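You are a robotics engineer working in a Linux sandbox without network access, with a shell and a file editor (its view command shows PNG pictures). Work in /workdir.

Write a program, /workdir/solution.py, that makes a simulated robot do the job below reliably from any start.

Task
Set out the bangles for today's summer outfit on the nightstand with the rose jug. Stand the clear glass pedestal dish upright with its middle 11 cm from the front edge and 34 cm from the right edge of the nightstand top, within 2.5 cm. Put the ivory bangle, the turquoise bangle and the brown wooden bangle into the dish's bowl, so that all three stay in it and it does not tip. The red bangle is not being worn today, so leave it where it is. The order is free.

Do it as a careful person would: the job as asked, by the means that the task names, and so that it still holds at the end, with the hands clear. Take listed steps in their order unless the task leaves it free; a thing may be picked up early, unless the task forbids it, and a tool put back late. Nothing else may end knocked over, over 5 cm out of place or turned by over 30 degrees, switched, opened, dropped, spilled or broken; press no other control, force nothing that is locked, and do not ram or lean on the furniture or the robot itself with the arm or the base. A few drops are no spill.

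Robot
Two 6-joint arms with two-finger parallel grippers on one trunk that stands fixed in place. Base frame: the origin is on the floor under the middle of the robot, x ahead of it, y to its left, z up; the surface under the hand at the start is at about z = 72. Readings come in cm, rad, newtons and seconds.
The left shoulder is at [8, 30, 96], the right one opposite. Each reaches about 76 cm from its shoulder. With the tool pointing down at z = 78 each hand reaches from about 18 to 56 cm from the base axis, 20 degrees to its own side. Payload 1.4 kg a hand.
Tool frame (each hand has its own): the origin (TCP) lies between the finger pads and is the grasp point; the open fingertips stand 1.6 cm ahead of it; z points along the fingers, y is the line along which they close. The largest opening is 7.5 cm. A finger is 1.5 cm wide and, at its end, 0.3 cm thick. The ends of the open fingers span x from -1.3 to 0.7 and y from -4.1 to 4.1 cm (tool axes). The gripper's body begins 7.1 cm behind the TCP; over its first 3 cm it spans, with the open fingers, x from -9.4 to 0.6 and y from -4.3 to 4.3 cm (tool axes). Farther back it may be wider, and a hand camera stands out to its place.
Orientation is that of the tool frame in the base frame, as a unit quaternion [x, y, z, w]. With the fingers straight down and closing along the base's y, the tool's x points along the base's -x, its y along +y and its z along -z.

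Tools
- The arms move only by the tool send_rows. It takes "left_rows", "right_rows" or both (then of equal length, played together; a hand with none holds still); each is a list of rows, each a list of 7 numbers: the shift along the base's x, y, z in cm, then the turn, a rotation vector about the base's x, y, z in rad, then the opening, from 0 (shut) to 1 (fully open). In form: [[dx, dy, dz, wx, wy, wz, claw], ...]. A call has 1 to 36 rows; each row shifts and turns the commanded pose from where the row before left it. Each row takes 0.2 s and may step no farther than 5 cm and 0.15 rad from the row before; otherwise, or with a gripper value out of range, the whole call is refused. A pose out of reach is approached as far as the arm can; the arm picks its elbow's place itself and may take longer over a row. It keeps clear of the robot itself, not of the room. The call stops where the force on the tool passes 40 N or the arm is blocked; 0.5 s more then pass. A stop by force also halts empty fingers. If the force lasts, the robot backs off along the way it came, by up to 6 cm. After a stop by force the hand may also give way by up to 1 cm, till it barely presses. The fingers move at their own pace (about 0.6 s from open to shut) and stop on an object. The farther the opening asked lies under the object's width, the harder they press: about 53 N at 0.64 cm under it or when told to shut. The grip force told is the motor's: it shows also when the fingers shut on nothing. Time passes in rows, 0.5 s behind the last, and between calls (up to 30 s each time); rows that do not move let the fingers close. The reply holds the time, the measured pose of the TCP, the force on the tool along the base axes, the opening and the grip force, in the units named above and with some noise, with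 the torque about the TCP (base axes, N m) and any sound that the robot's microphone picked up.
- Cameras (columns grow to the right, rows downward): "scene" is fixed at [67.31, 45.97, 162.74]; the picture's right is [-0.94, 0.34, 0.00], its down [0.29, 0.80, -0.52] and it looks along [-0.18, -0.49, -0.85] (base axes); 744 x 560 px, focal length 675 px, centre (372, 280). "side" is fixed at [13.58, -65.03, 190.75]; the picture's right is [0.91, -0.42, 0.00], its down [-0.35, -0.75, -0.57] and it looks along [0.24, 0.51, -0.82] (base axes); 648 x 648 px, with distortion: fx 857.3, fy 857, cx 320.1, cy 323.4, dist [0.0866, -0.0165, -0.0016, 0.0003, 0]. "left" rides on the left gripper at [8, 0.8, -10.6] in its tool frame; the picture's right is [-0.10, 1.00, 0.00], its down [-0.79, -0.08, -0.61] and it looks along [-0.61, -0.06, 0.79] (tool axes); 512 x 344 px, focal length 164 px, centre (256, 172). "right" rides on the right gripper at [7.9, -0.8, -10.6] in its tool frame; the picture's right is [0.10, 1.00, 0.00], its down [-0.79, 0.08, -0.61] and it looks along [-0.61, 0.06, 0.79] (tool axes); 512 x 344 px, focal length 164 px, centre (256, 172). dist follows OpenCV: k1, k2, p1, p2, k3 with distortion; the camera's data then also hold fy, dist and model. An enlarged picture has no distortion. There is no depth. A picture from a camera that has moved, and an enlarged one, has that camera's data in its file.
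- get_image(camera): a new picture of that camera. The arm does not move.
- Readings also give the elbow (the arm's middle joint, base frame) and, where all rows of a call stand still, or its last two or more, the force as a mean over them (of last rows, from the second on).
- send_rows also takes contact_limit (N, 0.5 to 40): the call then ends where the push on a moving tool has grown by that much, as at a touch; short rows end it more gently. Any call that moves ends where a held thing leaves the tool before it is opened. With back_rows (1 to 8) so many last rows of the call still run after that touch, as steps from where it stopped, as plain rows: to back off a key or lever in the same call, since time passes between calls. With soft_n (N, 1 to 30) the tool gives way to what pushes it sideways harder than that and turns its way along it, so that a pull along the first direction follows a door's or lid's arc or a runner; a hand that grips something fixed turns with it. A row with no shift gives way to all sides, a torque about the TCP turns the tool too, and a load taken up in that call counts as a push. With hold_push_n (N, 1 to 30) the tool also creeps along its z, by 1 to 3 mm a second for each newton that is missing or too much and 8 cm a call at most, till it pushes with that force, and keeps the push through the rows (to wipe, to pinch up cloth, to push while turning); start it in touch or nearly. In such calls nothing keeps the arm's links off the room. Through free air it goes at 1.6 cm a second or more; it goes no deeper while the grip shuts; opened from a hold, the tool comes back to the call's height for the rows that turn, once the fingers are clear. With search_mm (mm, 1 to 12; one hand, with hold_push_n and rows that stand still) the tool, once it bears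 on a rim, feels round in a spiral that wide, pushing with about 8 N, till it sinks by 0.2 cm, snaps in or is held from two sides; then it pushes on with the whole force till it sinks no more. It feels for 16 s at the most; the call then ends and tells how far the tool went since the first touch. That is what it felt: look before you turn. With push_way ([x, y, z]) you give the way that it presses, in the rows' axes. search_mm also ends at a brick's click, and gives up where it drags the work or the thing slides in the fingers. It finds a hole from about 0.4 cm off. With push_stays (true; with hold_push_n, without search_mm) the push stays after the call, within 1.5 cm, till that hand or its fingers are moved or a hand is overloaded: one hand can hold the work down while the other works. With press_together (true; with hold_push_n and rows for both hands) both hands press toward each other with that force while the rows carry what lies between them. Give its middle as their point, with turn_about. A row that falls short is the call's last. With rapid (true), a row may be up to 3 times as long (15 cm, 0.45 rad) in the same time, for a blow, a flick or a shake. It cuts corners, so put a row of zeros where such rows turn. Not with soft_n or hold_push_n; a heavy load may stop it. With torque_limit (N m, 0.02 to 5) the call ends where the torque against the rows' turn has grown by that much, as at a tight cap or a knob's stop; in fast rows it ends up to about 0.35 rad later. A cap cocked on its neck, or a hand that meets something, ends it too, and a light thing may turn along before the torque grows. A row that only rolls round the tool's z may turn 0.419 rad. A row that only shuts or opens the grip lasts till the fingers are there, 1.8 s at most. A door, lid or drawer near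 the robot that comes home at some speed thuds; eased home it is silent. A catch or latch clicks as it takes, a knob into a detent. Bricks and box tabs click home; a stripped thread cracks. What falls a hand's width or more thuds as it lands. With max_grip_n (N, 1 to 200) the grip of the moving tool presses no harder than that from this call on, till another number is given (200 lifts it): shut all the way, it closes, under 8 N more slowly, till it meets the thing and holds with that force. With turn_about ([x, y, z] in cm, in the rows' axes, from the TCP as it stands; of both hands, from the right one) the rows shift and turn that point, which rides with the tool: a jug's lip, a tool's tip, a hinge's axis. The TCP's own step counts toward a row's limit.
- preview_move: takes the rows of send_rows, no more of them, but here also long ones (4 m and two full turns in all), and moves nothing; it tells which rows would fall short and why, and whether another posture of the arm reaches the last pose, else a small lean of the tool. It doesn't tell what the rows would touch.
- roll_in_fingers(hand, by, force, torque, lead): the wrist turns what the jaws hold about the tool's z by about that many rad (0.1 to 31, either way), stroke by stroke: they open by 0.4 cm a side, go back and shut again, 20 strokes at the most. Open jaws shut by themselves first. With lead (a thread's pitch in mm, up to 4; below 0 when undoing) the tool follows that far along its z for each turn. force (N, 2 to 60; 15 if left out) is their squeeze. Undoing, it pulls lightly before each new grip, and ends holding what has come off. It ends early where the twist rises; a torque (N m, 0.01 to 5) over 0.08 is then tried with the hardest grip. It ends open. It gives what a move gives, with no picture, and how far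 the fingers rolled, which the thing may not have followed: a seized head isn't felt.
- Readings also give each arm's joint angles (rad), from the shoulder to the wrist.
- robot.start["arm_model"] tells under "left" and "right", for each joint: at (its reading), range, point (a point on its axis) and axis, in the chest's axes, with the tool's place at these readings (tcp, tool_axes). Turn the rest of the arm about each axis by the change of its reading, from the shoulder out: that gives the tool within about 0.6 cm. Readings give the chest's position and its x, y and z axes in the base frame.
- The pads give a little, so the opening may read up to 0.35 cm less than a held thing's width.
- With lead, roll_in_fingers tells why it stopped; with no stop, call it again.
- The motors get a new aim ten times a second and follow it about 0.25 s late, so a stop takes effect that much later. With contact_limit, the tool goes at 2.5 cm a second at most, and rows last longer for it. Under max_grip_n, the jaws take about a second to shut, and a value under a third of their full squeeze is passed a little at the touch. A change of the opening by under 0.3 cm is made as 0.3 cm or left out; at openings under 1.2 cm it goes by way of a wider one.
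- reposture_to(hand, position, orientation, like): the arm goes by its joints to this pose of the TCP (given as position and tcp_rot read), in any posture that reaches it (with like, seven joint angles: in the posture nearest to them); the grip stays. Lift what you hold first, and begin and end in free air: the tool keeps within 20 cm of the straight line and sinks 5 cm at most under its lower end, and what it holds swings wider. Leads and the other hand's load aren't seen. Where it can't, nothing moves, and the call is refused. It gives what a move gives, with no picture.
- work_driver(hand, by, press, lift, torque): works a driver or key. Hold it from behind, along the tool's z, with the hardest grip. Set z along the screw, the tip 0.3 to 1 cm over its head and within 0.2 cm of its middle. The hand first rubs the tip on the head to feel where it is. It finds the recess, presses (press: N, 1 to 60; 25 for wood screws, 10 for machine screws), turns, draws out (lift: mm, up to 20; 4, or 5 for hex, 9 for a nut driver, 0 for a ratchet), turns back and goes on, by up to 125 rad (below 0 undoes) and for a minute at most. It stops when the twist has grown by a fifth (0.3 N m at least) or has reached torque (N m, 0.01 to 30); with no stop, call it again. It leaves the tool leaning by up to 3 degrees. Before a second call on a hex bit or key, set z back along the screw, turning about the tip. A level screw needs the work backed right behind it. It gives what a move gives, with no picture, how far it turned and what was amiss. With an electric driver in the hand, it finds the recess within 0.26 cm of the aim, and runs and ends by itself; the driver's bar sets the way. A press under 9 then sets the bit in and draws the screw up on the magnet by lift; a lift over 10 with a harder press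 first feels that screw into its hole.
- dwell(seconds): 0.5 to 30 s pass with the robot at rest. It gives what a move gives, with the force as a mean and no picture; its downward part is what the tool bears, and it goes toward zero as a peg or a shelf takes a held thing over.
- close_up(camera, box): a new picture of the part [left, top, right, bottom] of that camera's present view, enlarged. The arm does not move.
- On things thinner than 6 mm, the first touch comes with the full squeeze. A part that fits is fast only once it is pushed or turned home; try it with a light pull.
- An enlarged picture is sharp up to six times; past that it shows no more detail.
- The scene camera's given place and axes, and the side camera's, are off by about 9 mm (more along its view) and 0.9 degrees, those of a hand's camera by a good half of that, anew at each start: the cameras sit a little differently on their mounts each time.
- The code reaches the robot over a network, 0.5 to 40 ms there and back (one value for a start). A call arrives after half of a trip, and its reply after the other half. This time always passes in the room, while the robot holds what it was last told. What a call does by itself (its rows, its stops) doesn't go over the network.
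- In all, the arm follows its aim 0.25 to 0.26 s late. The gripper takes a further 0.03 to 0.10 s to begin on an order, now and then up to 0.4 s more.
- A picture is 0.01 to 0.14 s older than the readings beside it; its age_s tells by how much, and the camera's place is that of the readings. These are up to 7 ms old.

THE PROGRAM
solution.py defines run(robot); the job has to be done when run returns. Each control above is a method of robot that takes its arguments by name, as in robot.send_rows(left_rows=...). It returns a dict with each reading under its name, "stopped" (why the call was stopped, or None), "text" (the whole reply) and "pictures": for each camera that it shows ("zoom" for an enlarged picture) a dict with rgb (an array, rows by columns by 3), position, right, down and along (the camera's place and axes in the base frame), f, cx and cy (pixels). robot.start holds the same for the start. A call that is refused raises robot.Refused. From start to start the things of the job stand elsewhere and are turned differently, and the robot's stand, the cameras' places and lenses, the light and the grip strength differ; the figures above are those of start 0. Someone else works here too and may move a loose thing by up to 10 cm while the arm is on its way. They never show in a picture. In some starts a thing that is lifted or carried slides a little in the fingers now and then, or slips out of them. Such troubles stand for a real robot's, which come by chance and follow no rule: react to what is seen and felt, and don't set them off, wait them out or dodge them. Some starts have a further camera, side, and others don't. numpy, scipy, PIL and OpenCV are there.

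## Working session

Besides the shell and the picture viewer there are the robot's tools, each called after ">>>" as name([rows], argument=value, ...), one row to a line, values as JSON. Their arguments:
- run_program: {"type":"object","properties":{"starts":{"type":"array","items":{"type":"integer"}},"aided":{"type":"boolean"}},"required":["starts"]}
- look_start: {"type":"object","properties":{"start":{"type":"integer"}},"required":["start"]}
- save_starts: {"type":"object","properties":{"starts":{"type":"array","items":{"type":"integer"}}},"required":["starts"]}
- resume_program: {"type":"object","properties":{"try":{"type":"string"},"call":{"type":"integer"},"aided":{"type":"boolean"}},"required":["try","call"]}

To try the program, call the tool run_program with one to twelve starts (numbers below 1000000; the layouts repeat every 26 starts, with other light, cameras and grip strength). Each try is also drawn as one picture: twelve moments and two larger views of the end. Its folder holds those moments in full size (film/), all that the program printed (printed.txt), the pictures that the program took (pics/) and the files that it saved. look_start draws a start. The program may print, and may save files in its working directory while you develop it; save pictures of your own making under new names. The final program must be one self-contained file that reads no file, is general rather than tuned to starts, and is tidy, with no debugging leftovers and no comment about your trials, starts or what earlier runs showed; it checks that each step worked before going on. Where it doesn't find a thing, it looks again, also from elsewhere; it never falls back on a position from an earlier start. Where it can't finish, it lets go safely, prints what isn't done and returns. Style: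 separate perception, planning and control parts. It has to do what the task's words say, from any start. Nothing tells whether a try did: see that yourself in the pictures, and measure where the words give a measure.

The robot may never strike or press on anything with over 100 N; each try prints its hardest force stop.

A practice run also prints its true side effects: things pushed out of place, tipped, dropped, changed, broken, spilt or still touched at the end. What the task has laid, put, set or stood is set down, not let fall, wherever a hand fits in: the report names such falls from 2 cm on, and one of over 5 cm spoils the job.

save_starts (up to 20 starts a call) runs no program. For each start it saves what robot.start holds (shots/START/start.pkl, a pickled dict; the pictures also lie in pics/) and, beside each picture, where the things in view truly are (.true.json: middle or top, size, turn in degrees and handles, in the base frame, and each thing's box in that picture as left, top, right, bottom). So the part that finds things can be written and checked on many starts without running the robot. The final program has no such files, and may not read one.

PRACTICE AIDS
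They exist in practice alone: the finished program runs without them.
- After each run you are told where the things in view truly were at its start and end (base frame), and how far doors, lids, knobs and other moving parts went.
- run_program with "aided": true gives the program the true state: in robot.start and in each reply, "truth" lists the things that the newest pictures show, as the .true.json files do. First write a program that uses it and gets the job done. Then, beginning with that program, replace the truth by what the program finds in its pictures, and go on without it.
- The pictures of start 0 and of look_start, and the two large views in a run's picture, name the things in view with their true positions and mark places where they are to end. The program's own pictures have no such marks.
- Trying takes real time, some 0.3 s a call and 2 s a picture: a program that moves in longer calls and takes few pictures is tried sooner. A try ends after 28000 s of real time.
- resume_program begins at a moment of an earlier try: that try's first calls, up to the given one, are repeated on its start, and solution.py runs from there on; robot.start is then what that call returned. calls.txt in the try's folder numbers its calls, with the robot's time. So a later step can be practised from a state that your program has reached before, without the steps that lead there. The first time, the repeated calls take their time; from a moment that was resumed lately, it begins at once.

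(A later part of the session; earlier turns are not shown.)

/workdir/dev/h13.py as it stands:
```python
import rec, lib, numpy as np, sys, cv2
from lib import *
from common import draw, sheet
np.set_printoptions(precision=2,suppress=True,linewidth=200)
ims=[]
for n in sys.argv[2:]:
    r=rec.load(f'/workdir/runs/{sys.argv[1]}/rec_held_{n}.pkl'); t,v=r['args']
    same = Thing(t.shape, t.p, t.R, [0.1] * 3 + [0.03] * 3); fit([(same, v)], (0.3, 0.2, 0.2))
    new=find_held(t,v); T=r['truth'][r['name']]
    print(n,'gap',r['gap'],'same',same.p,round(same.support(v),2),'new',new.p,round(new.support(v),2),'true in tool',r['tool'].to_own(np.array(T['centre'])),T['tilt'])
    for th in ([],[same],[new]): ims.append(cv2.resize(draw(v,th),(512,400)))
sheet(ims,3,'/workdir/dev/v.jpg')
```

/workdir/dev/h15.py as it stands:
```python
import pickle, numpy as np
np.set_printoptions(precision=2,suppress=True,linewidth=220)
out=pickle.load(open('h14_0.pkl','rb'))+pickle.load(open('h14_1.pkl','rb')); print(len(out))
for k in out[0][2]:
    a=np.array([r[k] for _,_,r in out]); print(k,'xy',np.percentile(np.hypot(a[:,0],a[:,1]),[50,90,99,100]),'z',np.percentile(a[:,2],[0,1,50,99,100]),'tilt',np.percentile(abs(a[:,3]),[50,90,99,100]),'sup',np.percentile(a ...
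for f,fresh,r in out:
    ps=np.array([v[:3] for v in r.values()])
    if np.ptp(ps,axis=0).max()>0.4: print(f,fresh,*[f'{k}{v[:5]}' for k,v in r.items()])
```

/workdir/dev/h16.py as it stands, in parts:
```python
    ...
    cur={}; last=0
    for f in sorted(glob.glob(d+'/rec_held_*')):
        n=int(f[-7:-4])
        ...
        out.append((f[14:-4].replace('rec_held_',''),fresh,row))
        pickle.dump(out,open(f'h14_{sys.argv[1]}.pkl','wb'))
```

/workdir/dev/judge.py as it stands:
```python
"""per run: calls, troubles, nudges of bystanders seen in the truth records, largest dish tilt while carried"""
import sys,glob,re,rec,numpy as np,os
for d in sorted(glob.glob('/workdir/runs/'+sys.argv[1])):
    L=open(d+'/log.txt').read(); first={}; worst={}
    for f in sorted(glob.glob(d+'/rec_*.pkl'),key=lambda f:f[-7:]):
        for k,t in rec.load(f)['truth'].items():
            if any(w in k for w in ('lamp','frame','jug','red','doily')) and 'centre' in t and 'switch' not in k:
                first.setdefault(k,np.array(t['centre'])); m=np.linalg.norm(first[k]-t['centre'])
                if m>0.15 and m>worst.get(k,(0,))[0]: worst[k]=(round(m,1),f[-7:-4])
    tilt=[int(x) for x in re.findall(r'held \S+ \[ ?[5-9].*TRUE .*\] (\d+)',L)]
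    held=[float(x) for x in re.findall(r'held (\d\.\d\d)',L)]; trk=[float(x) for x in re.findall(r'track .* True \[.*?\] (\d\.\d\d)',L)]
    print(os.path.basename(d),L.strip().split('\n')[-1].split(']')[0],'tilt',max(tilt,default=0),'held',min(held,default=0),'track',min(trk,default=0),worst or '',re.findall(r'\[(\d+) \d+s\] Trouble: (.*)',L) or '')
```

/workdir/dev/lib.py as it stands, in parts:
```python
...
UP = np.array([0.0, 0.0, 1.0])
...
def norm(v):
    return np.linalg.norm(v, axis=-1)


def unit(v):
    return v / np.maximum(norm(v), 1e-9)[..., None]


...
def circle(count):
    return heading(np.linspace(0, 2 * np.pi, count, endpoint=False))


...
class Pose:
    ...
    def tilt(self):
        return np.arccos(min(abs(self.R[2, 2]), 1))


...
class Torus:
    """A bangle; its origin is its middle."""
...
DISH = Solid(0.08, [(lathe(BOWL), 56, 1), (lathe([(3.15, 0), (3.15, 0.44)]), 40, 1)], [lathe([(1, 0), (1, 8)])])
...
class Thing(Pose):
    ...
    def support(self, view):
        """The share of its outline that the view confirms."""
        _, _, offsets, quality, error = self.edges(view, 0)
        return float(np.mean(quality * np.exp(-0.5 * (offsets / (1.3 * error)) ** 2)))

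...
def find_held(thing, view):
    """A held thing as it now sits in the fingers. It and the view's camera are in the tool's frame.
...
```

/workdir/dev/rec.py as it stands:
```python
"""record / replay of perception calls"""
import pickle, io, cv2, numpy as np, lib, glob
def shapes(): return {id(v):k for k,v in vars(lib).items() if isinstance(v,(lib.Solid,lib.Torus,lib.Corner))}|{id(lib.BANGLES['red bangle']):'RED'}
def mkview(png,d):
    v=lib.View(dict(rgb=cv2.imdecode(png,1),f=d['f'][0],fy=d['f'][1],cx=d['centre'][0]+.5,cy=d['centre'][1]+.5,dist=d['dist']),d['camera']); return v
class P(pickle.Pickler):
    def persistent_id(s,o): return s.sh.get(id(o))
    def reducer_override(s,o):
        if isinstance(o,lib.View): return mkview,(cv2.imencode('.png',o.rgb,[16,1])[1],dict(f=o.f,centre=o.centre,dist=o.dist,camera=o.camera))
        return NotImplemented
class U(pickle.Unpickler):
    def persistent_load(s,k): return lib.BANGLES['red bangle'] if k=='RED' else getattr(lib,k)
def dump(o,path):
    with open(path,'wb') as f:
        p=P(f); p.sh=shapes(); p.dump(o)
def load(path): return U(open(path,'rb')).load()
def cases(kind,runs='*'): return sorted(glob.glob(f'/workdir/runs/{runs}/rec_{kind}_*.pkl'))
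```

>>> run_program(starts=[126,127,128,129,130,131,132,133], aided=true)

```text
start 126: the program ran to its end; ended at 268 s after 279 calls; force stops 0; side effects: none; picture: runs/029_start126/film.png
truly, at the start (base frame, cm): glass pedestal dish middle [68.0, -6.5, 78.4], turned -90.0 degrees; right nightstand top top [45.0, -0.5, 72.0], turned -90.0 degrees; ivory bangle middle [41.9, -18.1, 72.5], turned -1.0 degrees; glass compote top [68.0, -6.5, 80.9], turned -90.0 degrees; turquoise bangle middle [41.4, 9.1, 72.5], turned -86.0 degrees; wooden bangle middle [42.0, 22.4, 72.5], turned -94.0 degrees; red bangle middle [42.0, -28.0, 72.6], turned -90.0 degrees; dried petal ball middle [64.5, -25.5, 84.8], turned -90.0 degrees; right bedside lamp middle [62.8, 20.9, 89.4], turned -90.0 degrees; lace doily middle [60.5, -25.5, 72.0], its own corners [[55.0, -15.2, 72.1], [50.2, -31.0, 72.1], [70.8, -31.0, 72.1], [70.9, -20.0, 72.1]], 100% lying open; rose jug middle [65.1, -27.1, 79.0], turned -70.0 degrees; white octagonal photo frame middle [61.6, 3.4, 81.5], turned -93.0 degrees; right felt-lined drawer middle [53.3, -0.5, 64.1], slid to 0.0 (shut 0.0, open 27.0)
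truly, at the end (base frame, cm): glass pedestal dish middle [47.3, -3.0, 78.4], turned -73.0 degrees; right nightstand top top [45.0, -0.5, 72.0], turned -90.0 degrees; ivory bangle middle [47.4, -3.1, 83.1], turned -8.0 degrees; glass compote top [47.3, -3.0, 80.9], turned -73.0 degrees; turquoise bangle middle [47.0, -2.7, 84.1], turned -88.0 degrees; wooden bangle middle [47.1, -2.7, 85.1], turned -119.0 degrees; red bangle middle [42.0, -28.0, 72.6], turned -90.0 degrees; right bedside lamp middle [62.8, 20.9, 89.4], turned -90.0 degrees; dried petal ball middle [64.5, -25.5, 84.8], turned -90.0 degrees; white octagonal photo frame middle [61.6, 3.4, 81.5], turned -93.0 degrees; rose jug middle [65.1, -27.1, 79.0], turned -70.0 degrees; lace doily middle [60.5, -25.5, 72.0], its own corners [[55.0, -15.2, 72.1], [50.2, -31.0, 72.1], [70.8, -31.0, 72.1], [70.9, -20.0, 72.1]], 100% lying open; right lamp switch middle [69.2, 16.4, 77.1], turned to 12.0 degrees (shut -12.0, open 12.0)
truly, parts that move: right felt-lined drawer slides from 0 (shut) to 270 (open) mm: 0 at the start, 0 to 0 on the way, 0 at the end; right lamp switch turns from -12 (shut) to 12 (open) degrees: 12 at the start, 12 to 12 on the way, 12 at the end; right pull-out tray slides from 0 (shut) to 260 (open) mm: 0 at the start, 0 to 0 on the way, 0 at the end; upper right bedside drawer slides from 0 (shut) to 300 (open) mm: 0 at the start, 0 to 0 on the way, 0 at the end
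Done.

start 127: the program ran to its end; ended at 347 s after 356 calls; force stops 0; side effects: none; picture: runs/029_start127/film.png
truly, at the start (base frame, cm): glass pedestal dish middle [68.0, -6.5, 78.4], turned -90.0 degrees; right nightstand top top [45.0, -0.5, 72.0], turned -90.0 degrees; ivory bangle middle [40.4, -15.0, 72.5], turned -7.0 degrees; glass compote top [68.0, -6.5, 80.9], turned -90.0 degrees; turquoise bangle middle [42.6, 8.9, 72.5], turned 75.0 degrees; wooden bangle middle [45.8, 25.1, 72.5], turned 117.0 degrees; red bangle middle [42.0, -28.0, 72.6], turned -90.0 degrees; dried petal ball middle [64.5, -25.5, 84.8], turned -90.0 degrees; right bedside lamp middle [62.8, 20.9, 89.4], turned -90.0 degrees; lace doily middle [60.5, -25.5, 72.0], its own corners [[55.0, -15.2, 72.1], [50.2, -31.0, 72.1], [70.8, -31.0, 72.1], [70.9, -20.0, 72.1]], 100% lying open; rose jug middle [65.1, -27.1, 79.0], turned -70.0 degrees; white octagonal photo frame middle [61.6, 3.4, 81.5], turned -93.0 degrees; right felt-lined drawer middle [53.3, -0.5, 64.1], slid to 0.0 (shut 0.0, open 27.0)
truly, at the end (base frame, cm): glass pedestal dish middle [47.6, -2.9, 78.4], turned -61.0 degrees; right nightstand top top [45.0, -0.5, 72.0], turned -90.0 degrees; ivory bangle middle [47.4, -2.9, 83.1], turned -1.0 degrees; glass compote top [47.6, -2.9, 80.9], turned -61.0 degrees; turquoise bangle middle [47.5, -2.8, 84.1], turned 66.0 degrees; wooden bangle middle [46.1, -1.9, 85.2], turned 86.0 degrees; red bangle middle [42.0, -28.0, 72.6], turned -90.0 degrees; right bedside lamp middle [62.8, 20.9, 89.4], turned -90.0 degrees; dried petal ball middle [64.5, -25.5, 84.8], turned -90.0 degrees; white octagonal photo frame middle [61.6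, 3.4, 81.5], turned -93.0 degrees; rose jug middle [65.1, -27.1, 79.0], turned -70.0 degrees; lace doily middle [60.5, -25.5, 72.0], its own corners [[55.0, -15.2, 72.1], [50.2, -31.0, 72.1], [70.8, -31.0, 72.1], [70.9, -20.0, 72.1]], 100% lying open
truly, parts that move: right felt-lined drawer slides from 0 (shut) to 270 (open) mm: 0 at the start, 0 to 0 on the way, 0 at the end; right pull-out tray slides from 0 (shut) to 260 (open) mm: 0 at the start, 0 to 0 on the way, 0 at the end; upper right bedside drawer slides from 0 (shut) to 300 (open) mm: 0 at the start, 0 to 0 on the way, 0 at the end
Trouble: the dish slides in the fingers
Done.

start 128: the program ran to its end; ended at 271 s after 282 calls; force stops 0; side effects: none; picture: runs/029_start128/film.png
truly, at the start (base frame, cm): glass pedestal dish middle [68.0, -6.5, 78.4], turned -90.0 degrees; right nightstand top top [45.0, -0.5, 72.0], turned -90.0 degrees; ivory bangle middle [39.6, -16.1, 72.5], turned 90.0 degrees; glass compote top [68.0, -6.5, 80.9], turned -90.0 degrees; turquoise bangle middle [45.2, 12.6, 72.5], turned -106.0 degrees; wooden bangle middle [42.3, 29.0, 72.5], turned 44.0 degrees; red bangle middle [42.0, -28.0, 72.6], turned -90.0 degrees; dried petal ball middle [64.5, -25.5, 84.8], turned -90.0 degrees; right bedside lamp middle [62.8, 20.9, 89.4], turned -90.0 degrees; lace doily middle [60.5, -25.5, 72.0], its own corners [[55.0, -15.2, 72.1], [50.2, -31.0, 72.1], [70.8, -31.0, 72.1], [70.9, -20.0, 72.1]], 100% lying open; rose jug middle [65.1, -27.1, 79.0], turned -70.0 degrees; white octagonal photo frame middle [61.6, 3.4, 81.5], turned -93.0 degrees; right lamp switch middle [69.2, 16.4, 77.1], turned to 12.0 degrees (shut -12.0, open 12.0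); right felt-lined drawer middle [53.3, -0.5, 64.1], slid to 0.0 (shut 0.0, open 27.0)
truly, at the end (base frame, cm): glass pedestal dish middle [47.4, -2.9, 78.4], turned -72.0 degrees; right nightstand top top [45.0, -0.5, 72.0], turned -90.0 degrees; ivory bangle middle [47.3, -3.1, 83.1], turned 78.0 degrees; glass compote top [47.4, -2.9, 80.9], turned -72.0 degrees; turquoise bangle middle [47.4, -2.5, 84.0], turned -138.0 degrees; wooden bangle middle [47.3, -2.7, 85.0], turned 7.0 degrees; red bangle middle [42.0, -28.0, 72.6], turned -90.0 degrees; right bedside lamp middle [62.8, 20.9, 89.4], turned -90.0 degrees; dried petal ball middle [64.5, -25.5, 84.8], turned -90.0 degrees; white octagonal photo frame middle [61.6, 3.4, 81.5], turned -93.0 degrees; rose jug middle [65.1, -27.1, 79.0], turned -70.0 degrees; lace doily middle [60.5, -25.5, 72.0], its own corners [[55.0, -15.2, 72.1], [50.2, -31.0, 72.1], [70.8, -31.0, 72.1], [70.9, -20.0, 72.1]], 100% lying open; right lamp switch middle [69.2, 16.4, 77.1], turned to 12.0 degrees (shut -12.0, open 12.0)
truly, parts that move: right lamp switch turns from -12 (shut) to 12 (open) degrees: 12 at the start, 12 to 12 on the way, 12 at the end; right felt-lined drawer slides from 0 (shut) to 270 (open) mm: 0 at the start, 0 to 0 on the way, 0 at the end; right pull-out tray slides from 0 (shut) to 260 (open) mm: 0 at the start, 0 to 0 on the way, 0 at the end; upper right bedside drawer slides from 0 (shut) to 300 (open) mm: 0 at the start, 0 to 0 on the way, 0 at the end
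Done.

start 129: the program ran to its end; ended at 276 s after 294 calls; force stops 0; side effects: none; picture: runs/029_start129/film.png
truly, at the start (base frame, cm): glass pedestal dish middle [68.0, -6.5, 78.4], turned -90.0 degrees; right nightstand top top [45.0, -0.5, 72.0], turned -90.0 degrees; ivory bangle middle [38.5, -15.9, 72.5], turned -89.0 degrees; glass compote top [68.0, -6.5, 80.9], turned -90.0 degrees; turquoise bangle middle [40.3, 8.9, 72.5], turned 179.0 degrees; wooden bangle middle [41.1, 23.4, 72.5], turned 105.0 degrees; red bangle middle [42.0, -28.0, 72.6], turned -90.0 degrees; dried petal ball middle [64.5, -25.5, 84.8], turned -90.0 degrees; right bedside lamp middle [62.8, 20.9, 89.4], turned -90.0 degrees; lace doily middle [60.5, -25.5, 72.0], its own corners [[55.0, -15.2, 72.1], [50.2, -31.0, 72.1], [70.8, -31.0, 72.1], [70.9, -20.0, 72.1]], 100% lying open; rose jug middle [65.1, -27.1, 79.0], turned -70.0 degrees; white octagonal photo frame middle [61.6, 3.4, 81.5], turned -93.0 degrees; right lamp switch middle [69.2, 16.4, 77.1], turned to 12.0 degrees (shut -12.0, open 12.0); right felt-lined drawer middle [53.3, -0.5, 64.1], slid to 0.0 (shut 0.0, open 27.0)
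truly, at the end (base frame, cm): glass pedestal dish middle [47.3, -3.1, 78.4], turned -66.0 degrees; right nightstand top top [45.0, -0.5, 72.0], turned -90.0 degrees; ivory bangle middle [47.7, -3.1, 83.1], turned -101.0 degrees; glass compote top [47.3, -3.1, 80.9], turned -66.0 degrees; turquoise bangle middle [47.1, -3.0, 83.9], turned 165.0 degrees; wooden bangle middle [46.7, -2.6, 84.9], turned 84.0 degrees; red bangle middle [42.0, -28.0, 72.6], turned -90.0 degrees; dried petal ball middle [64.5, -25.5, 84.8], turned -90.0 degrees; right bedside lamp middle [62.8, 20.9, 89.4], turned -90.0 degrees; white octagonal photo frame middle [61.6, 3.4, 81.5], turned -93.0 degrees; rose jug middle [65.1, -27.1, 79.0], turned -70.0 degrees; lace doily middle [60.5, -25.5, 72.0], its own corners [[55.0, -15.2, 72.1], [50.2, -31.0, 72.1], [70.8, -31.0, 72.1], [70.9, -20.0, 72.1]], 100% lying open; right lamp switch middle [69.2, 16.4, 77.1], turned to 12.0 degrees (shut -12.0, open 12.0)
truly, parts that move: right lamp switch turns from -12 (shut) to 12 (open) degrees: 12 at the start, 12 to 12 on the way, 12 at the end; right felt-lined drawer slides from 0 (shut) to 270 (open) mm: 0 at the start, 0 to 0 on the way, 0 at the end; right pull-out tray slides from 0 (shut) to 260 (open) mm: 0 at the start, 0 to 0 on the way, 0 at the end; upper right bedside drawer slides from 0 (shut) to 300 (open) mm: 0 at the start, 0 to 0 on the way, 0 at the end
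Done.

start 130: the program ran to its end; ended at 270 s after 280 calls; force stops 0; side effects: none; picture: runs/029_start130/film.png
truly, at the start (base frame, cm): glass pedestal dish middle [68.0, -6.5, 78.4], turned -90.0 degrees; right nightstand top top [45.0, -0.5, 72.0], turned -90.0 degrees; ivory bangle middle [41.7, -14.8, 72.5], turned 10.0 degrees; glass compote top [68.0, -6.5, 80.9], turned -90.0 degrees; turquoise bangle middle [40.7, 9.2, 72.5], turned 176.0 degrees; wooden bangle middle [47.3, 27.8, 72.5], turned 30.0 degrees; red bangle middle [42.0, -28.0, 72.6], turned -90.0 degrees; dried petal ball middle [64.5, -25.5, 84.8], turned -90.0 degrees; right bedside lamp middle [62.8, 20.9, 89.4], turned -90.0 degrees; lace doily middle [60.5, -25.5, 72.0], its own corners [[55.0, -15.2, 72.1], [50.2, -31.0, 72.1], [70.8, -31.0, 72.1], [70.9, -20.0, 72.1]], 100% lying open; rose jug middle [65.1, -27.1, 79.0], turned -70.0 degrees; white octagonal photo frame middle [61.6, 3.4, 81.5], turned -93.0 degrees; right lamp switch middle [69.2, 16.4, 77.1], turned to 12.0 degrees (shut -12.0, open 12.0); right felt-lined drawer middle [53.3, -0.5, 64.1], slid to 0.0 (shut 0.0, open 27.0)
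truly, at the end (base frame, cm): glass pedestal dish middle [47.3, -3.0, 78.4], turned -65.0 degrees; right nightstand top top [45.0, -0.5, 72.0], turned -90.0 degrees; ivory bangle middle [47.2, -3.0, 83.1], turned 26.0 degrees; glass compote top [47.3, -3.0, 80.9], turned -65.0 degrees; turquoise bangle middle [47.2, -3.3, 84.1], turned 166.0 degrees; wooden bangle middle [47.3, -3.0, 85.1], turned -4.0 degrees; red bangle middle [42.0, -28.0, 72.6], turned -90.0 degrees; dried petal ball middle [64.5, -25.5, 84.8], turned -90.0 degrees; right bedside lamp middle [62.8, 20.9, 89.4], turned -90.0 degrees; white octagonal photo frame middle [61.6, 3.4, 81.5], turned -93.0 degrees; rose jug middle [65.1, -27.1, 79.0], turned -70.0 degrees; lace doily middle [60.5, -25.5, 72.0], its own corners [[55.0, -15.2, 72.1], [50.2, -31.0, 72.1], [70.8, -31.0, 72.1], [70.9, -20.0, 72.1]], 100% lying open; right lamp switch middle [69.2, 16.4, 77.1], turned to 12.0 degrees (shut -12.0, open 12.0)
truly, parts that move: right lamp switch turns from -12 (shut) to 12 (open) degrees: 12 at the start, 12 to 12 on the way, 12 at the end; right felt-lined drawer slides from 0 (shut) to 270 (open) mm: 0 at the start, 0 to 0 on the way, 0 at the end; right pull-out tray slides from 0 (shut) to 260 (open) mm: 0 at the start, 0 to 0 on the way, 0 at the end; upper right bedside drawer slides from 0 (shut) to 300 (open) mm: 0 at the start, 0 to 0 on the way, 0 at the end
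Done.

start 131: the program ran to its end; ended at 325 s after 341 calls; force stops 0; side effects: none; picture: runs/029_start131/film.png
truly, at the start (base frame, cm): glass pedestal dish middle [68.0, -11.5, 78.4], turned -90.0 degrees; right nightstand top top [45.0, -5.5, 72.0], turned -90.0 degrees; ivory bangle middle [43.0, -22.0, 72.5], turned -90.0 degrees; glass compote top [68.0, -11.5, 80.9], turned -90.0 degrees; turquoise bangle middle [41.8, 3.1, 72.5], turned 92.0 degrees; wooden bangle middle [44.2, 27.0, 72.5], turned 63.0 degrees; red bangle middle [42.0, -33.0, 72.6], turned -90.0 degrees; dried petal ball middle [64.5, -30.5, 84.8], turned -90.0 degrees; lace doily middle [60.5, -30.5, 72.0], its own corners [[55.0, -20.2, 72.1], [50.2, -36.0, 72.1], [70.8, -36.0, 72.1], [70.9, -25.0, 72.1]], 100% lying open; rose jug middle [65.1, -32.1, 79.0], turned -70.0 degrees; right bedside lamp middle [62.8, 15.9, 89.4], turned -90.0 degrees; white octagonal photo frame middle [61.6, -1.6, 81.5], turned -93.0 degrees; right lamp switch middle [69.2, 11.4, 77.1], turned to 12.0 degrees (shut -12.0, open 12.0); right felt-lined drawer middle [53.3, -5.5, 64.1], slid to 0.0 (shut 0.0, open 27.0); right pull-out tray middle [57.8, -5.5, 58.3], slid to 0.0 (shut 0.0, open 26.0)
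truly, at the end (base frame, cm): glass pedestal dish middle [47.9, -8.0, 78.4], turned -65.0 degrees; right nightstand top top [45.0, -5.5, 72.0], turned -90.0 degrees; ivory bangle middle [47.9, -7.9, 83.1], turned -120.0 degrees; glass compote top [47.9, -8.0, 80.9], turned -65.0 degrees; turquoise bangle middle [48.0, -8.2, 84.1], turned 76.0 degrees; wooden bangle middle [47.8, -7.9, 85.1], turned 26.0 degrees; red bangle middle [42.0, -33.0, 72.6], turned -90.0 degrees; right bedside lamp middle [62.8, 15.9, 89.4], turned -90.0 degrees; dried petal ball middle [64.5, -30.5, 84.8], turned -90.0 degrees; rose jug middle [65.1, -32.1, 79.0], turned -70.0 degrees; white octagonal photo frame middle [61.6, -1.6, 81.5], turned -93.0 degrees; lace doily middle [60.5, -30.5, 72.0], its own corners [[55.0, -20.2, 72.1], [50.2, -36.0, 72.1], [70.8, -36.0, 72.1], [70.9, -25.0, 72.1]], 100% lying open; right lamp switch middle [69.2, 11.4, 77.1], turned to 12.0 degrees (shut -12.0, open 12.0); right felt-lined drawer middle [53.3, -5.5, 64.1], slid to 0.0 (shut 0.0, open 27.0)
truly, parts that move: right lamp switch turns from -12 (shut) to 12 (open) degrees: 12 at the start, 12 to 12 on the way, 12 at the end; right felt-lined drawer slides from 0 (shut) to 270 (open) mm: 0 at the start, 0 to 0 on the way, 0 at the end; right pull-out tray slides from 0 (shut) to 260 (open) mm: 0 at the start, 0 to 0 on the way, 0 at the end; upper right bedside drawer slides from 0 (shut) to 300 (open) mm: 0 at the start, 0 to 0 on the way, 0 at the end
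Trouble: the dish slides in the fingers
Done.

start 132: the program ran to its end; ended at 267 s after 289 calls; force stops 0; side effects: none; picture: runs/029_start132/film.png
truly, at the start (base frame, cm): glass pedestal dish middle [68.0, -6.5, 78.4], turned -90.0 degrees; right nightstand top top [45.0, -0.5, 72.0], turned -90.0 degrees; ivory bangle middle [40.7, -16.9, 72.5], turned -110.0 degrees; glass compote top [68.0, -6.5, 80.9], turned -90.0 degrees; turquoise bangle middle [46.7, 8.7, 72.5], turned -53.0 degrees; wooden bangle middle [42.7, 21.6, 72.5], turned 89.0 degrees; red bangle middle [42.0, -28.0, 72.6], turned -90.0 degrees; dried petal ball middle [64.5, -25.5, 84.8], turned -90.0 degrees; right bedside lamp middle [62.8, 20.9, 89.4], turned -90.0 degrees; lace doily middle [60.5, -25.5, 72.0], its own corners [[55.0, -15.2, 72.1], [50.2, -31.0, 72.1], [70.8, -31.0, 72.1], [70.9, -20.0, 72.1]], 100% lying open; rose jug middle [65.1, -27.1, 79.0], turned -70.0 degrees; white octagonal photo frame middle [61.6, 3.4, 81.5], turned -93.0 degrees; right lamp switch middle [69.2, 16.4, 77.1], turned to 12.0 degrees (shut -12.0, open 12.0)
truly, at the end (base frame, cm): glass pedestal dish middle [47.4, -3.0, 78.4], turned -68.0 degrees; right nightstand top top [45.0, -0.5, 72.0], turned -90.0 degrees; ivory bangle middle [47.2, -3.5, 83.1], turned -117.0 degrees; glass compote top [47.4, -3.0, 80.9], turned -68.0 degrees; turquoise bangle middle [47.3, -2.9, 83.9], turned -75.0 degrees; wooden bangle middle [47.7, -2.4, 84.8], turned 63.0 degrees; red bangle middle [42.0, -28.0, 72.6], turned -90.0 degrees; right bedside lamp middle [62.8, 20.9, 89.4], turned -90.0 degrees; dried petal ball middle [64.5, -25.5, 84.8], turned -90.0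 degrees; white octagonal photo frame middle [61.6, 3.4, 81.5], turned -93.0 degrees; rose jug middle [65.1, -27.1, 79.0], turned -70.0 degrees; lace doily middle [60.5, -25.5, 72.0], its own corners [[55.0, -15.2, 72.1], [50.2, -31.0, 72.1], [70.8, -31.0, 72.1], [70.9, -20.0, 72.1]], 100% lying open; right lamp switch middle [69.2, 16.4, 77.1], turned to 12.0 degrees (shut -12.0, open 12.0)
truly, parts that move: right lamp switch turns from -12 (shut) to 12 (open) degrees: 12 at the start, 12 to 12 on the way, 12 at the end; right felt-lined drawer slides from 0 (shut) to 270 (open) mm: 0 at the start, 0 to 0 on the way, 0 at the end; right pull-out tray slides from 0 (shut) to 260 (open) mm: 0 at the start, 0 to 0 on the way, 0 at the end; upper right bedside drawer slides from 0 (shut) to 300 (open) mm: 0 at the start, 0 to 0 on the way, 0 at the end
Done.

start 133: the program ran to its end; ended at 270 s after 279 calls; force stops 0; side effects: none; picture: runs/029_start133/film.png
truly, at the start (base frame, cm): glass pedestal dish middle [68.0, -6.5, 78.4], turned -90.0 degrees; right nightstand top top [45.0, -0.5, 72.0], turned -90.0 degrees; ivory bangle middle [42.7, -15.8, 72.5], turned -48.0 degrees; glass compote top [68.0, -6.5, 80.9], turned -90.0 degrees; turquoise bangle middle [39.3, 9.5, 72.5], turned 91.0 degrees; wooden bangle middle [42.5, 19.4, 72.5], turned -96.0 degrees; red bangle middle [42.0, -28.0, 72.6], turned -90.0 degrees; dried petal ball middle [64.5, -25.5, 84.8], turned -90.0 degrees; right bedside lamp middle [62.8, 20.9, 89.4], turned -90.0 degrees; lace doily middle [60.5, -25.5, 72.0], its own corners [[55.0, -15.2, 72.1], [50.2, -31.0, 72.1], [70.8, -31.0, 72.1], [70.9, -20.0, 72.1]], 100% lying open; rose jug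 middle [65.1, -27.1, 79.0], turned -70.0 degrees; white octagonal photo frame middle [61.6, 3.4, 81.5], turned -93.0 degrees; right lamp switch middle [69.2, 16.4, 77.1], turned to 12.0 degrees (shut -12.0, open 12.0); right felt-lined drawer middle [53.3, -0.5, 64.1], slid to 0.0 (shut 0.0, open 27.0)
truly, at the end (base frame, cm): glass pedestal dish middle [47.4, -3.0, 78.4], turned -69.0 degrees; right nightstand top top [45.0, -0.5, 72.0], turned -90.0 degrees; ivory bangle middle [47.4, -2.9, 83.1], turned -61.0 degrees; glass compote top [47.4, -3.0, 80.9], turned -69.0 degrees; turquoise bangle middle [47.5, -2.6, 84.1], turned 82.0 degrees; wooden bangle middle [47.3, -2.9, 85.1], turned -110.0 degrees; red bangle middle [42.0, -28.0, 72.6], turned -90.0 degrees; dried petal ball middle [64.5, -25.5, 84.8], turned -90.0 degrees; right bedside lamp middle [62.8, 20.9, 89.4], turned -90.0 degrees; white octagonal photo frame middle [61.6, 3.4, 81.5], turned -93.0 degrees; rose jug middle [65.1, -27.1, 79.0], turned -70.0 degrees; lace doily middle [60.5, -25.5, 72.0], its own corners [[55.0, -15.2, 72.1], [50.2, -31.0, 72.1], [70.8, -31.0, 72.1], [70.9, -20.0, 72.1]], 100% lying open; right lamp switch middle [69.2, 16.4, 77.1], turned to 12.0 degrees (shut -12.0, open 12.0)
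truly, parts that move: right lamp switch turns from -12 (shut) to 12 (open) degrees: 12 at the start, 12 to 12 on the way, 12 at the end; right felt-lined drawer slides from 0 (shut) to 270 (open) mm: 0 at the start, 0 to 0 on the way, 0 at the end; right pull-out tray slides from 0 (shut) to 260 (open) mm: 0 at the start, 0 to 0 on the way, 0 at the end; upper right bedside drawer slides from 0 (shut) to 300 (open) mm: 0 at the start, 0 to 0 on the way, 0 at the end
Done.
```

```bash
cd /workdir/dev; python judge.py '029_*'; tail -22 ../runs/029_start127/log.txt | cut -c1-200; tail -32 ../runs/029_start127/moves.txt | grep -v short | cut -c1-200
```

```text
029_start126 [279 268s tilt 4 held 0.54 track 0.49  
029_start127 [356 347s tilt 3 held 0.38 track 0.4  [('57', 'the dish slides in the fingers')]
029_start128 [282 271s tilt 2 held 0.53 track 0.52  
029_start129 [294 276s tilt 3 held 0.45 track 0.43  
029_start130 [280 270s tilt 2 held 0.42 track 0.4  
029_start131 [341 325s tilt 4 held 0.49 track 0.48  [('59', 'the dish slides in the fingers')]
029_start132 [289 267s tilt 2 held 0.44 track 0.46  
029_start133 [279 270s tilt 2 held 0.46 track 0.48  
[326 318s] pinched tool [45.98 28.33 76.4 ] err [-0.13 -0.3   0.16] [ 1.9  0.4 -3. ] gap 0.94 TRUE [45.9, 25.3, 74.5] 12
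[326 318s]   way [46.  28.3 76.4] [44.5 21.8 81.3] [44.5 15.7 86.2] cost 26 clear 3.5
[328 324s]   locate tool [48.34 10.56 89.73] err [ 0.21 -0.01 -0.14] [ 1.4 -0.5 -2.8] gap 0.92
[329 324s] track dish True [47.51 -3.17 71.98] 0.68 cam [ 0.2   0.27 -0.56] [-0.5 -1.1  0.2] TRUE [47.5, -2.9, 78.4] 0
[330 324s] held 0.52 [-0.1  -3.31  2.11] d [-0.62  0.13  1.11] lean 24.3 TRUE [46.4, 8.2, 88.0] 15
[332 327s]   locate tool [48.38  0.6  89.16] err [ 0.3   0.02 -0.33] [ 2.1 -1.7 -1.9] gap 0.92
[333 327s] track dish True [47.51 -3.17 71.98] 0.47 cam [-0.05 -0.09 -0.26] [ 0.6 -1.1  1. ] TRUE [47.5, -2.9, 78.4] 0
[334 327s] held 0.53 [-0.7  -3.21  2.93] d [-0.59  0.09  0.82] lean 1.3 TRUE [46.6, -2.3, 88.3] 9
[336 329s]   locate tool [47.66  0.84 87.23] err [ 0.17 -0.24 -0.25] [ 2.1 -1.4 -2.5] gap 0.92
[337 329s] track dish True [47.51 -3.17 71.98] 0.44 cam [-0.04 -0.19  0.1 ] [-0.   0.3 -0.5] TRUE [47.5, -2.9, 78.4] 0
[338 329s] held 0.55 [-0.72 -3.24  2.92] d [-0.02 -0.02 -0.02] lean 0.7 TRUE [45.9, -2.0, 86.3] 8
[340 332s] before let go [47.59 -3.24 86.04] tilt 0.7 TRUE [45.9, -1.8, 85.7] 6
[342 333s] let go tool [47.71  1.2  86.39] err [ 0.18 -0.23 -0.27] [ 2.  -1.5 -2.2] gap 1.71 TRUE [46.0, -1.9, 85.2] 6 TRUE [47.5, -2.9, 78.4] 0
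[344 336s]   locate tool [47.45  1.49 91.45] err [ 0.07 -0.31 -0.38] [ 2.1 -1.3 -2.3] gap 1.71
[345 336s] track dish True [47.51 -3.17 71.98] 0.50 cam [-0.08 -0.12 -0.05] [0.1 0.1 0. ] TRUE [47.6, -2.9, 78.4] 0
[345 336s] bowl wooden bangle True (array([-1.39,  0.72, 13.06]), 5) TRUE [46.1, -1.9, 85.2] 5
[345 336s]    support [0.68]
[345 336s]   way [47.5  1.5 91.5] [43.3  8.  95. ] [39.6 15.2 98.6] [ 35.  23. 100.] cost 29 clear 4.6
[349 343s]   way [ 32.2 -34.9 100.2] [ 33.2 -27.2 100. ] cost 13 clear 20.7
[356 347s] update 4 views; red b[ 42.  -28.3]0.86 night[ 35.9 -37.7]0.77 photo[56.9  3.4]0.71 jug[ 64.5 -25.7]0.56 lamp[62.6 20.6]0.56 dish[47.5 -3.1]0.56 bowl ['ivory bangle', 'turquoise bangle', 'wo
[356 347s] Done.
[356 347s] real 535 cpu 63 MB 257
325 318.5 l n=3 cmd [-0.08 -0.02  0.35] [-0.  -1.2  0. ] got [0.12 0.06 0.58] at [46.11 28.63 76.24] F [ 5.3 -0.9 -3.2] gap 0.94 ([45.9, 25.3, 74.5], 12)
327 323.6 l n=20 cmd [  1.74 -18.16  12.93] [ -0.5   0.4 -31.5] got [  2.02 -18.06  13.63] at [48.13 10.57 89.87] F [-8.1  2.9 -0.9] gap 0.92 ([46.4, 8.2, 88.0], 15)
331 326.8 l n=11 cmd [-0.07 -9.85 -0.77] [-22.   -9.2  -0.2] got [-0.05 -9.99 -0.38] at [48.08  0.58 89.49] F [0.1 0.2 3. ] gap 0.92 ([46.6, -2.3, 88.3], 9)
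335 328.8 l n=4 cmd [-0.55  0.86 -2.05] [0.5 1.6 0.6] got [-0.59  0.5  -2.01] at [47.49  1.08 87.48] F [ 0.1 -0.2  1.5] gap 0.92 ([45.9, -2.0, 86.3], 8)
339 330.5 l n=3 cmd [-0.    0.37 -0.98] [-0.5  0.  -0. ] got [ 0.08  0.17 -0.62] at [47.57  1.25 86.86] F [-0.5 -1.7  3.7] gap 0.92 ([45.9, -1.9, 85.7], 6)
340 331.5 l n=2 cmd [-0.18  0.42 -0.59] [1.  1.  0.7] got [-0.01  0.13 -0.13] at [47.56  1.38 86.73] F [-1.  -0.1  2.4] gap 0.92 ([45.9, -1.8, 85.7], 6)
341 332.4 l n=1 cmd [0. 0. 0.] [0. 0. 0.] got [-0.02  0.04 -0.06] at [47.54  1.42 86.67] F [-1.9 -0.9  2.6] gap 1.71 ([46.0, -1.9, 85.2], 6)
342 333.2 l n=1 cmd [0. 0. 0.] [0. 0. 0.] got [-0.01  0.01 -0.01] at [47.53  1.43 86.66] F [-0.9  0.2  3.4] gap 1.71 ([46.0, -1.9, 85.2], 6)
343 335.5 l n=9 cmd [ 0.39 -0.21  7.49] [-0.9 -1.7 -0. ] got [-0.15  0.37  5.17] at [47.38  1.8  91.83] F [-4.8  1.3 -1.5] gap 1.71 ([46.1, -1.9, 85.2], 5)
346 340.6 l n=18 cmd [-12.51  21.64   8.49] [21.8 14.  23. ] got [-12.41  21.41   9.17] at [ 34.97  23.21 101.  ] F [-1.7 -0.7 -2.5] gap 1.71 ([46.1, -1.9, 85.2], 5)
347 341.5 l n=2 cmd [-0.02 -0.02 -1.19] [-0.7  3.4 -0.4] got [ 0.01  0.35 -0.96] at [ 34.98  23.56 100.04] F [-2.5 -0.5 -2.3] gap 1.71 ([46.1, -1.9, 85.2], 5)
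348 342.7 l n=1 cmd [0. 0. 0.] [0. 0. 0.] got [ 0.   -0.02  0.  ] at [ 34.98  23.54 100.04] F [-2.6  0.5 -1.8] gap 7.49 ([46.1, -1.9, 85.2], 5)
349 343.4 l n=1 cmd [0. 0. 0.] [0. 0. 0.] got [0.   0.   0.01] at [ 34.98  23.54 100.05] F [-2.6  1.3 -1.9] gap 7.49 ([46.1, -1.9, 85.2], 5)
350 345.5 r n=7 cmd [ 3.06 11.97 -0.15] [-0.6 -0.5  0. ] got [ 2.27 12.09 -0.48] at [ 34.37 -22.62  99.34] F [-3.4 -1.3 -2.8] gap 7.47 ([46.1, -1.9, 85.2], 5)
351 346.3 r n=1 cmd [0. 0. 0.] [0. 0. 0.] got [0.   0.01 0.01] at [ 34.37 -22.61  99.35] F [-2.7 -0.6 -1.9] gap 7.47 ([46.1, -1.9, 85.2], 5)
352 347.0 r n=1 cmd [0. 0. 0.] [0. 0. 0.] got [0. 0. 0.] at [ 34.37 -22.61  99.35] F [-2.5 -2.4 -1.4] gap 7.47 ([46.1, -1.9, 85.2], 5)
```

```bash
cd /workdir/dev; grep -n "PLAN wooden" -A16 ../runs/029_start127/log.txt | cut -c1-190; python h13.py 029_start127 326 330 334
```

```text
158:[300 292s] PLAN wooden bangle wooden bangle left 0.54 0.0 1.0 11.8 [47.51 -3.17 85.77]
159-[303 299s]   way [34.8 22.8 99.6] [39.2 25.5 92.4] [44.  27.9 85.3] cost 24 clear 4.2
160-[306 303s]   locate tool [45.39 28.05 82.02] err [-0.02 -0.36  0.08] [ 1.6  0.5 -3.2] gap 3.56
161-[307 303s] track wooden bangle True [45.65 24.82 72.73] 0.65 cam [-0.06 -0.19  0.27] [0.2 0.2 0.1] TRUE [45.8, 25.1, 72.5] 0
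162-[309 305s]   locate tool [45.54 28.24 77.56] err [-0.06 -0.34  0.17] [ 1.8  0.4 -3. ] gap 3.56
163-[310 305s] track wooden bangle True [45.65 24.82 72.73] 0.72 cam [-0.1  -0.03  0.06] [ 0.2 -0.1  0.1] TRUE [45.8, 25.1, 72.5] 0
164-[312 307s]   locate tool [45.57 28.3  75.46] err [-0.15 -0.29  0.18] [ 1.9  0.4 -3. ] gap 3.56
165-[313 307s] track wooden bangle True [45.65 24.82 72.73] 0.63 cam [0.   0.04 0.02] [ 0.1  0.  -0.1] TRUE [45.8, 25.1, 72.5] 0
166-[321 313s] lower 0.10 tool [45.6  28.24 73.91] err [-0.13 -0.3   0.16] [ 1.9  0.4 -3. ] gap 3.56 off [0.01 0.03 0.1 ] TRUE [45.8, 25.1, 72.5] 0
167-[326 318s] held 0.38 [ 0.52 -3.44  1.  ] d [-0.04  0.03  0.  ] lean 1.2 TRUE [45.9, 25.3, 74.5] 12
168-[326 318s] pinched tool [45.98 28.33 76.4 ] err [-0.13 -0.3   0.16] [ 1.9  0.4 -3. ] gap 0.94 TRUE [45.9, 25.3, 74.5] 12
169-[326 318s]   way [46.  28.3 76.4] [44.5 21.8 81.3] [44.5 15.7 86.2] cost 26 clear 3.5
170-[328 324s]   locate tool [48.34 10.56 89.73] err [ 0.21 -0.01 -0.14] [ 1.4 -0.5 -2.8] gap 0.92
171-[329 324s] track dish True [47.51 -3.17 71.98] 0.68 cam [ 0.2   0.27 -0.56] [-0.5 -1.1  0.2] TRUE [47.5, -2.9, 78.4] 0
172-[330 324s] held 0.52 [-0.1  -3.31  2.11] d [-0.62  0.13  1.11] lean 24.3 TRUE [46.4, 8.2, 88.0] 15
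173-[332 327s]   locate tool [48.38  0.6  89.16] err [ 0.3   0.02 -0.33] [ 2.1 -1.7 -1.9] gap 0.92
174-[333 327s] track dish True [47.51 -3.17 71.98] 0.47 cam [-0.05 -0.09 -0.26] [ 0.6 -1.1  1. ] TRUE [47.5, -2.9, 78.4] 0
326 gap 0.94 same [ 0.52 -3.44  1.  ] 0.38 new [ 0.52 -3.44  1.  ] 0.38 true in tool [ 0.72 -3.02  1.77] 12
330 gap 0.92 same [ 0.49 -3.43  0.99] 0.35 new [-0.1  -3.31  2.11] 0.52 true in tool [ 1.01 -3.01  1.43] 15
334 gap 0.92 same [-0.11 -3.29  2.11] 0.43 new [-0.7  -3.21  2.93] 0.53 true in tool [ 0.86 -3.14  1.35] 9
```

View /workdir/dev/v.jpg

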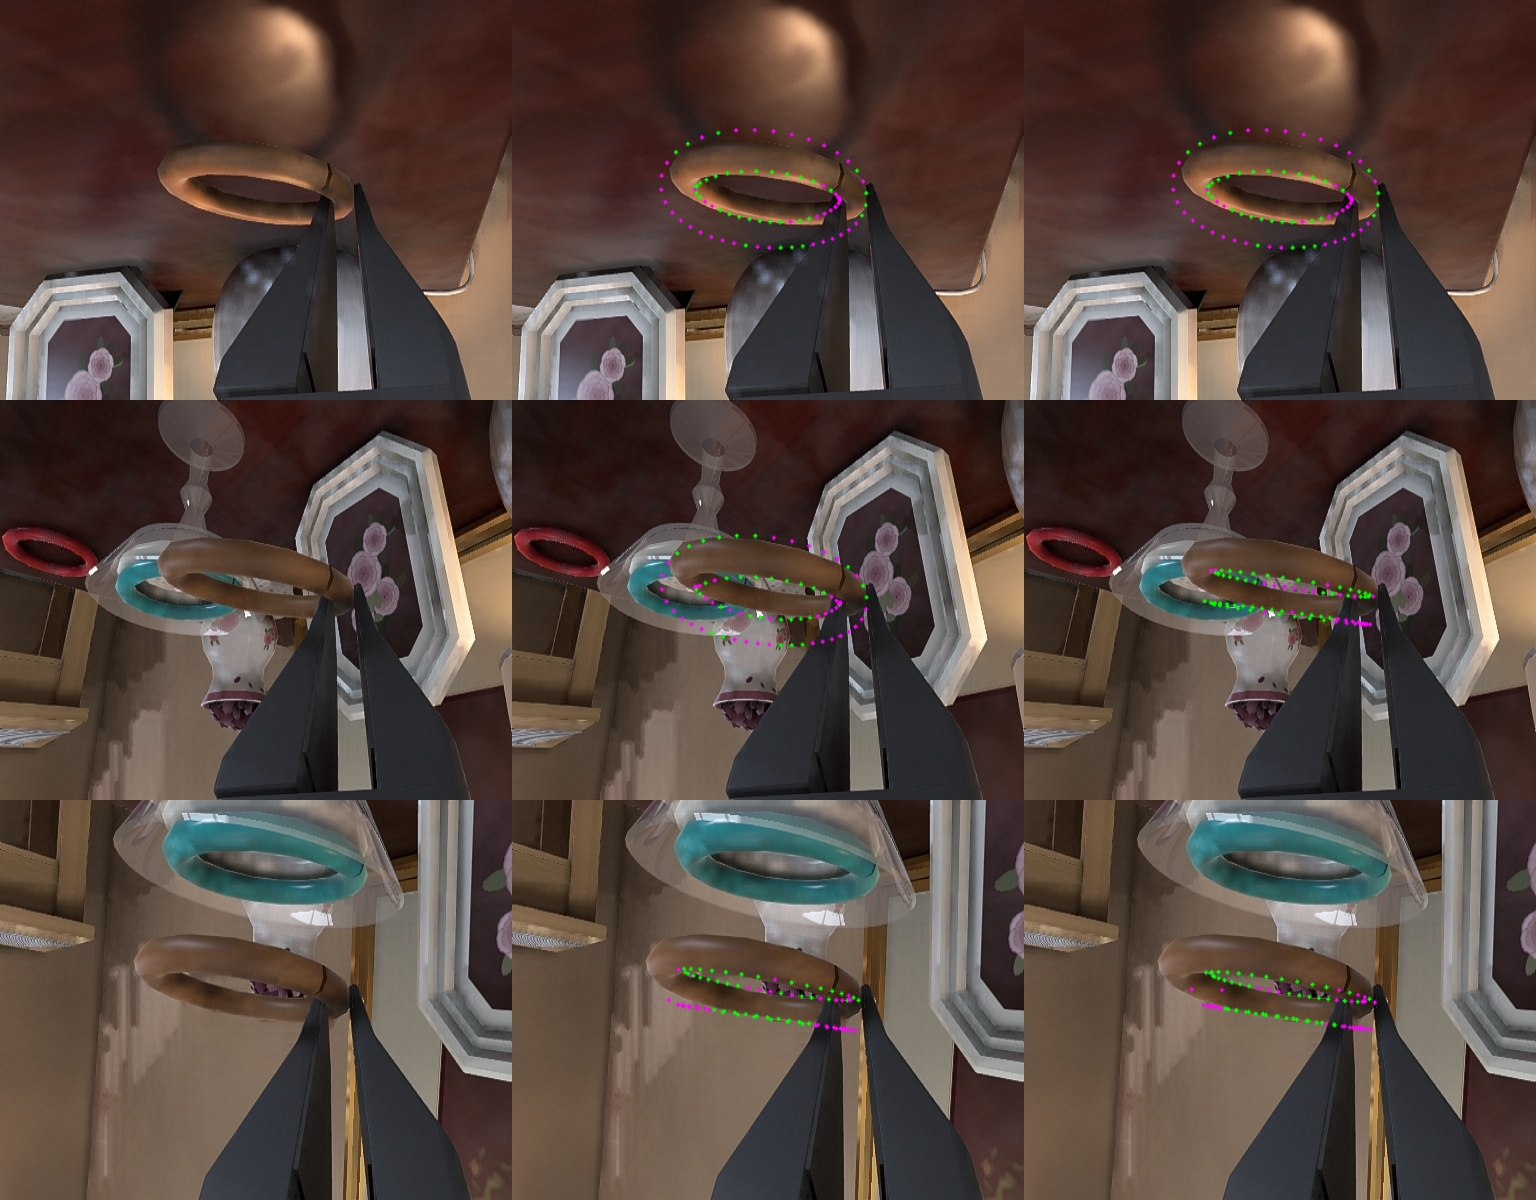

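```bash
cd /workdir/dev; cat > h17.py <<'E'
# chained replay of the rings' held looks, against the truth, for variants of the torus outline
import rec, lib, numpy as np, sys, glob, pickle, time
from lib import *
np.set_printoptions(precision=2,suppress=True,linewidth=200)
old=Torus.outline
def new(self, eye):
    radial = circle(120)
    core = self.radius * radial - eye
    normals = np.multiply.outer([1, -1], unit(np.cross(np.cross(UP, radial), core)))
    points = core + self.tube * normals
    sights = unit(points)
    free = (norm(core) ** 2 - (sights @ core.T) ** 2).min(-1) > 0.95 * self.tube ** 2
    lengths = np.cumsum(free * norm(np.roll(sights, 1, 1) - np.roll(sights, -1, 1)))
    picks = np.searchsorted(lengths, (np.arange(80) + 0.5) / 80 * lengths[-1])
    return eye + points.reshape(-1, 3)[picks], normals.reshape(-1, 3)[picks]
V={'now':old,'visible':new}
out=[]
for d in sorted(sum((glob.glob('/workdir/runs/'+g) for g in sys.argv[2:]),[]))[int(sys.argv[1])::2]:
    cur={}; last=0; name=None
    for f in sorted(glob.glob(d+'/rec_held_*')):
        n=int(f[-7:-4]); r=rec.load(f); t,v=r['args']
        if t.shape is DISH or r['name'] not in r['truth']: continue
        fresh=n-last>15 or r['name']!=name; last=n; name=r['name']
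        T=r['truth'][name]; row={}
        for k,fn in V.items():
            Torus.outline=fn
            cur[k]=find_held(t if fresh else cur[k],v); w=r['tool']@cur[k]
            row[k]=np.r_[w.p-T['centre'],np.degrees(w.tilt())-T['tilt'],cur[k].support(v),cur[k].p]
        out.append((f[14:-4].replace('rec_held_','')+' tilt %d'%T['tilt'],fresh,row))
        pickle.dump(out,open(f'h14_{sys.argv[1]}.pkl','wb'))
E
(OMP_NUM_THREADS=1 timeout 560 python h17.py 0 '02[2-9]_*' '01[79]_*' > o0.txt 2>&1 &); OMP_NUM_THREADS=1 timeout 560 python h17.py 1 '02[2-9]_*' '01[79]_*' > o1.txt 2>&1; sleep 12; cat o0.txt o1.txt; sed -i 's/if np.ptp(ps,axis=0).max()>0.4:/if np.ptp(ps,axis=0).max()>0.4 or int(f.split()[-1])>7:/' h15.py; python h15.py | cut -c1-200
```

```text
705
now xy [0.3  0.54 1.3  2.22] z [-0.3  -0.19  0.01  0.36  0.76] tilt [ 0.48  1.    1.83 10.99] sup [0.38 0.5  0.57] |y| [3.18 3.27 3.35 3.44 3.52]
visible xy [0.33 0.59 1.21 1.46] z [-0.53 -0.26 -0.03  0.32  0.4 ] tilt [0.42 1.01 1.68 2.31] sup [0.45 0.54 0.62] |y| [3.19 3.28 3.36 3.44 3.52]
029_start127/326 tilt 12 True now[ -0.29  -0.38   0.76 -10.99   0.38] visible[ 0.41 -0.45  0.12  2.07  0.57]
029_start127/330 tilt 15 False now[ 0.84 -1.04  0.04  8.8   0.52] visible[ 0.8  -1.19 -0.53 -1.09  0.68]
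029_start127/334 tilt 9 False now[ 1.64 -1.46  0.36 -7.3   0.53] visible[ 0.84 -1.2  -0.11  1.39  0.65]
029_start127/338 tilt 8 False now[ 1.61 -1.53  0.41 -7.52  0.55] visible[ 0.79 -1.24 -0.05  1.17  0.75]
026_start142/352 tilt 12 False now[ 0.42 -0.09 -0.3  -1.    0.59] visible[ 0.35 -0.08 -0.19  0.44  0.64]
027_start120/195 tilt 1 False now[ 0.81  0.04 -0.19  1.56  0.6 ] visible[ 0.38 -0.13  0.12 -0.42  0.54]
027_start124/231 tilt 0 True now[ 0.14 -0.11  0.35  1.13  0.49] visible[ 0.64 -0.46  0.18  1.38  0.61]
027_start124/235 tilt 2 False now[ 0.2  -0.15  0.08 -0.01  0.47] visible[ 0.42 -0.71 -0.1  -0.53  0.65]
027_start124/239 tilt 1 False now[ 0.22 -0.12  0.04 -0.02  0.47] visible[ 0.42 -0.66 -0.16 -0.61  0.63]
027_start124/243 tilt 1 False now[ 0.23 -0.13  0.07 -0.38  0.46] visible[ 0.43 -0.66 -0.11  0.33  0.61]
028_start20/330 tilt 8 False now[ 0.08 -0.61 -0.14 -0.19  0.57] visible[ 0.05 -0.53 -0.1   0.39  0.67]
029_start128/200 tilt 0 True now[-0.05  0.12  0.19  1.14  0.58] visible[0.37 0.03 0.01 0.17 0.72]
```

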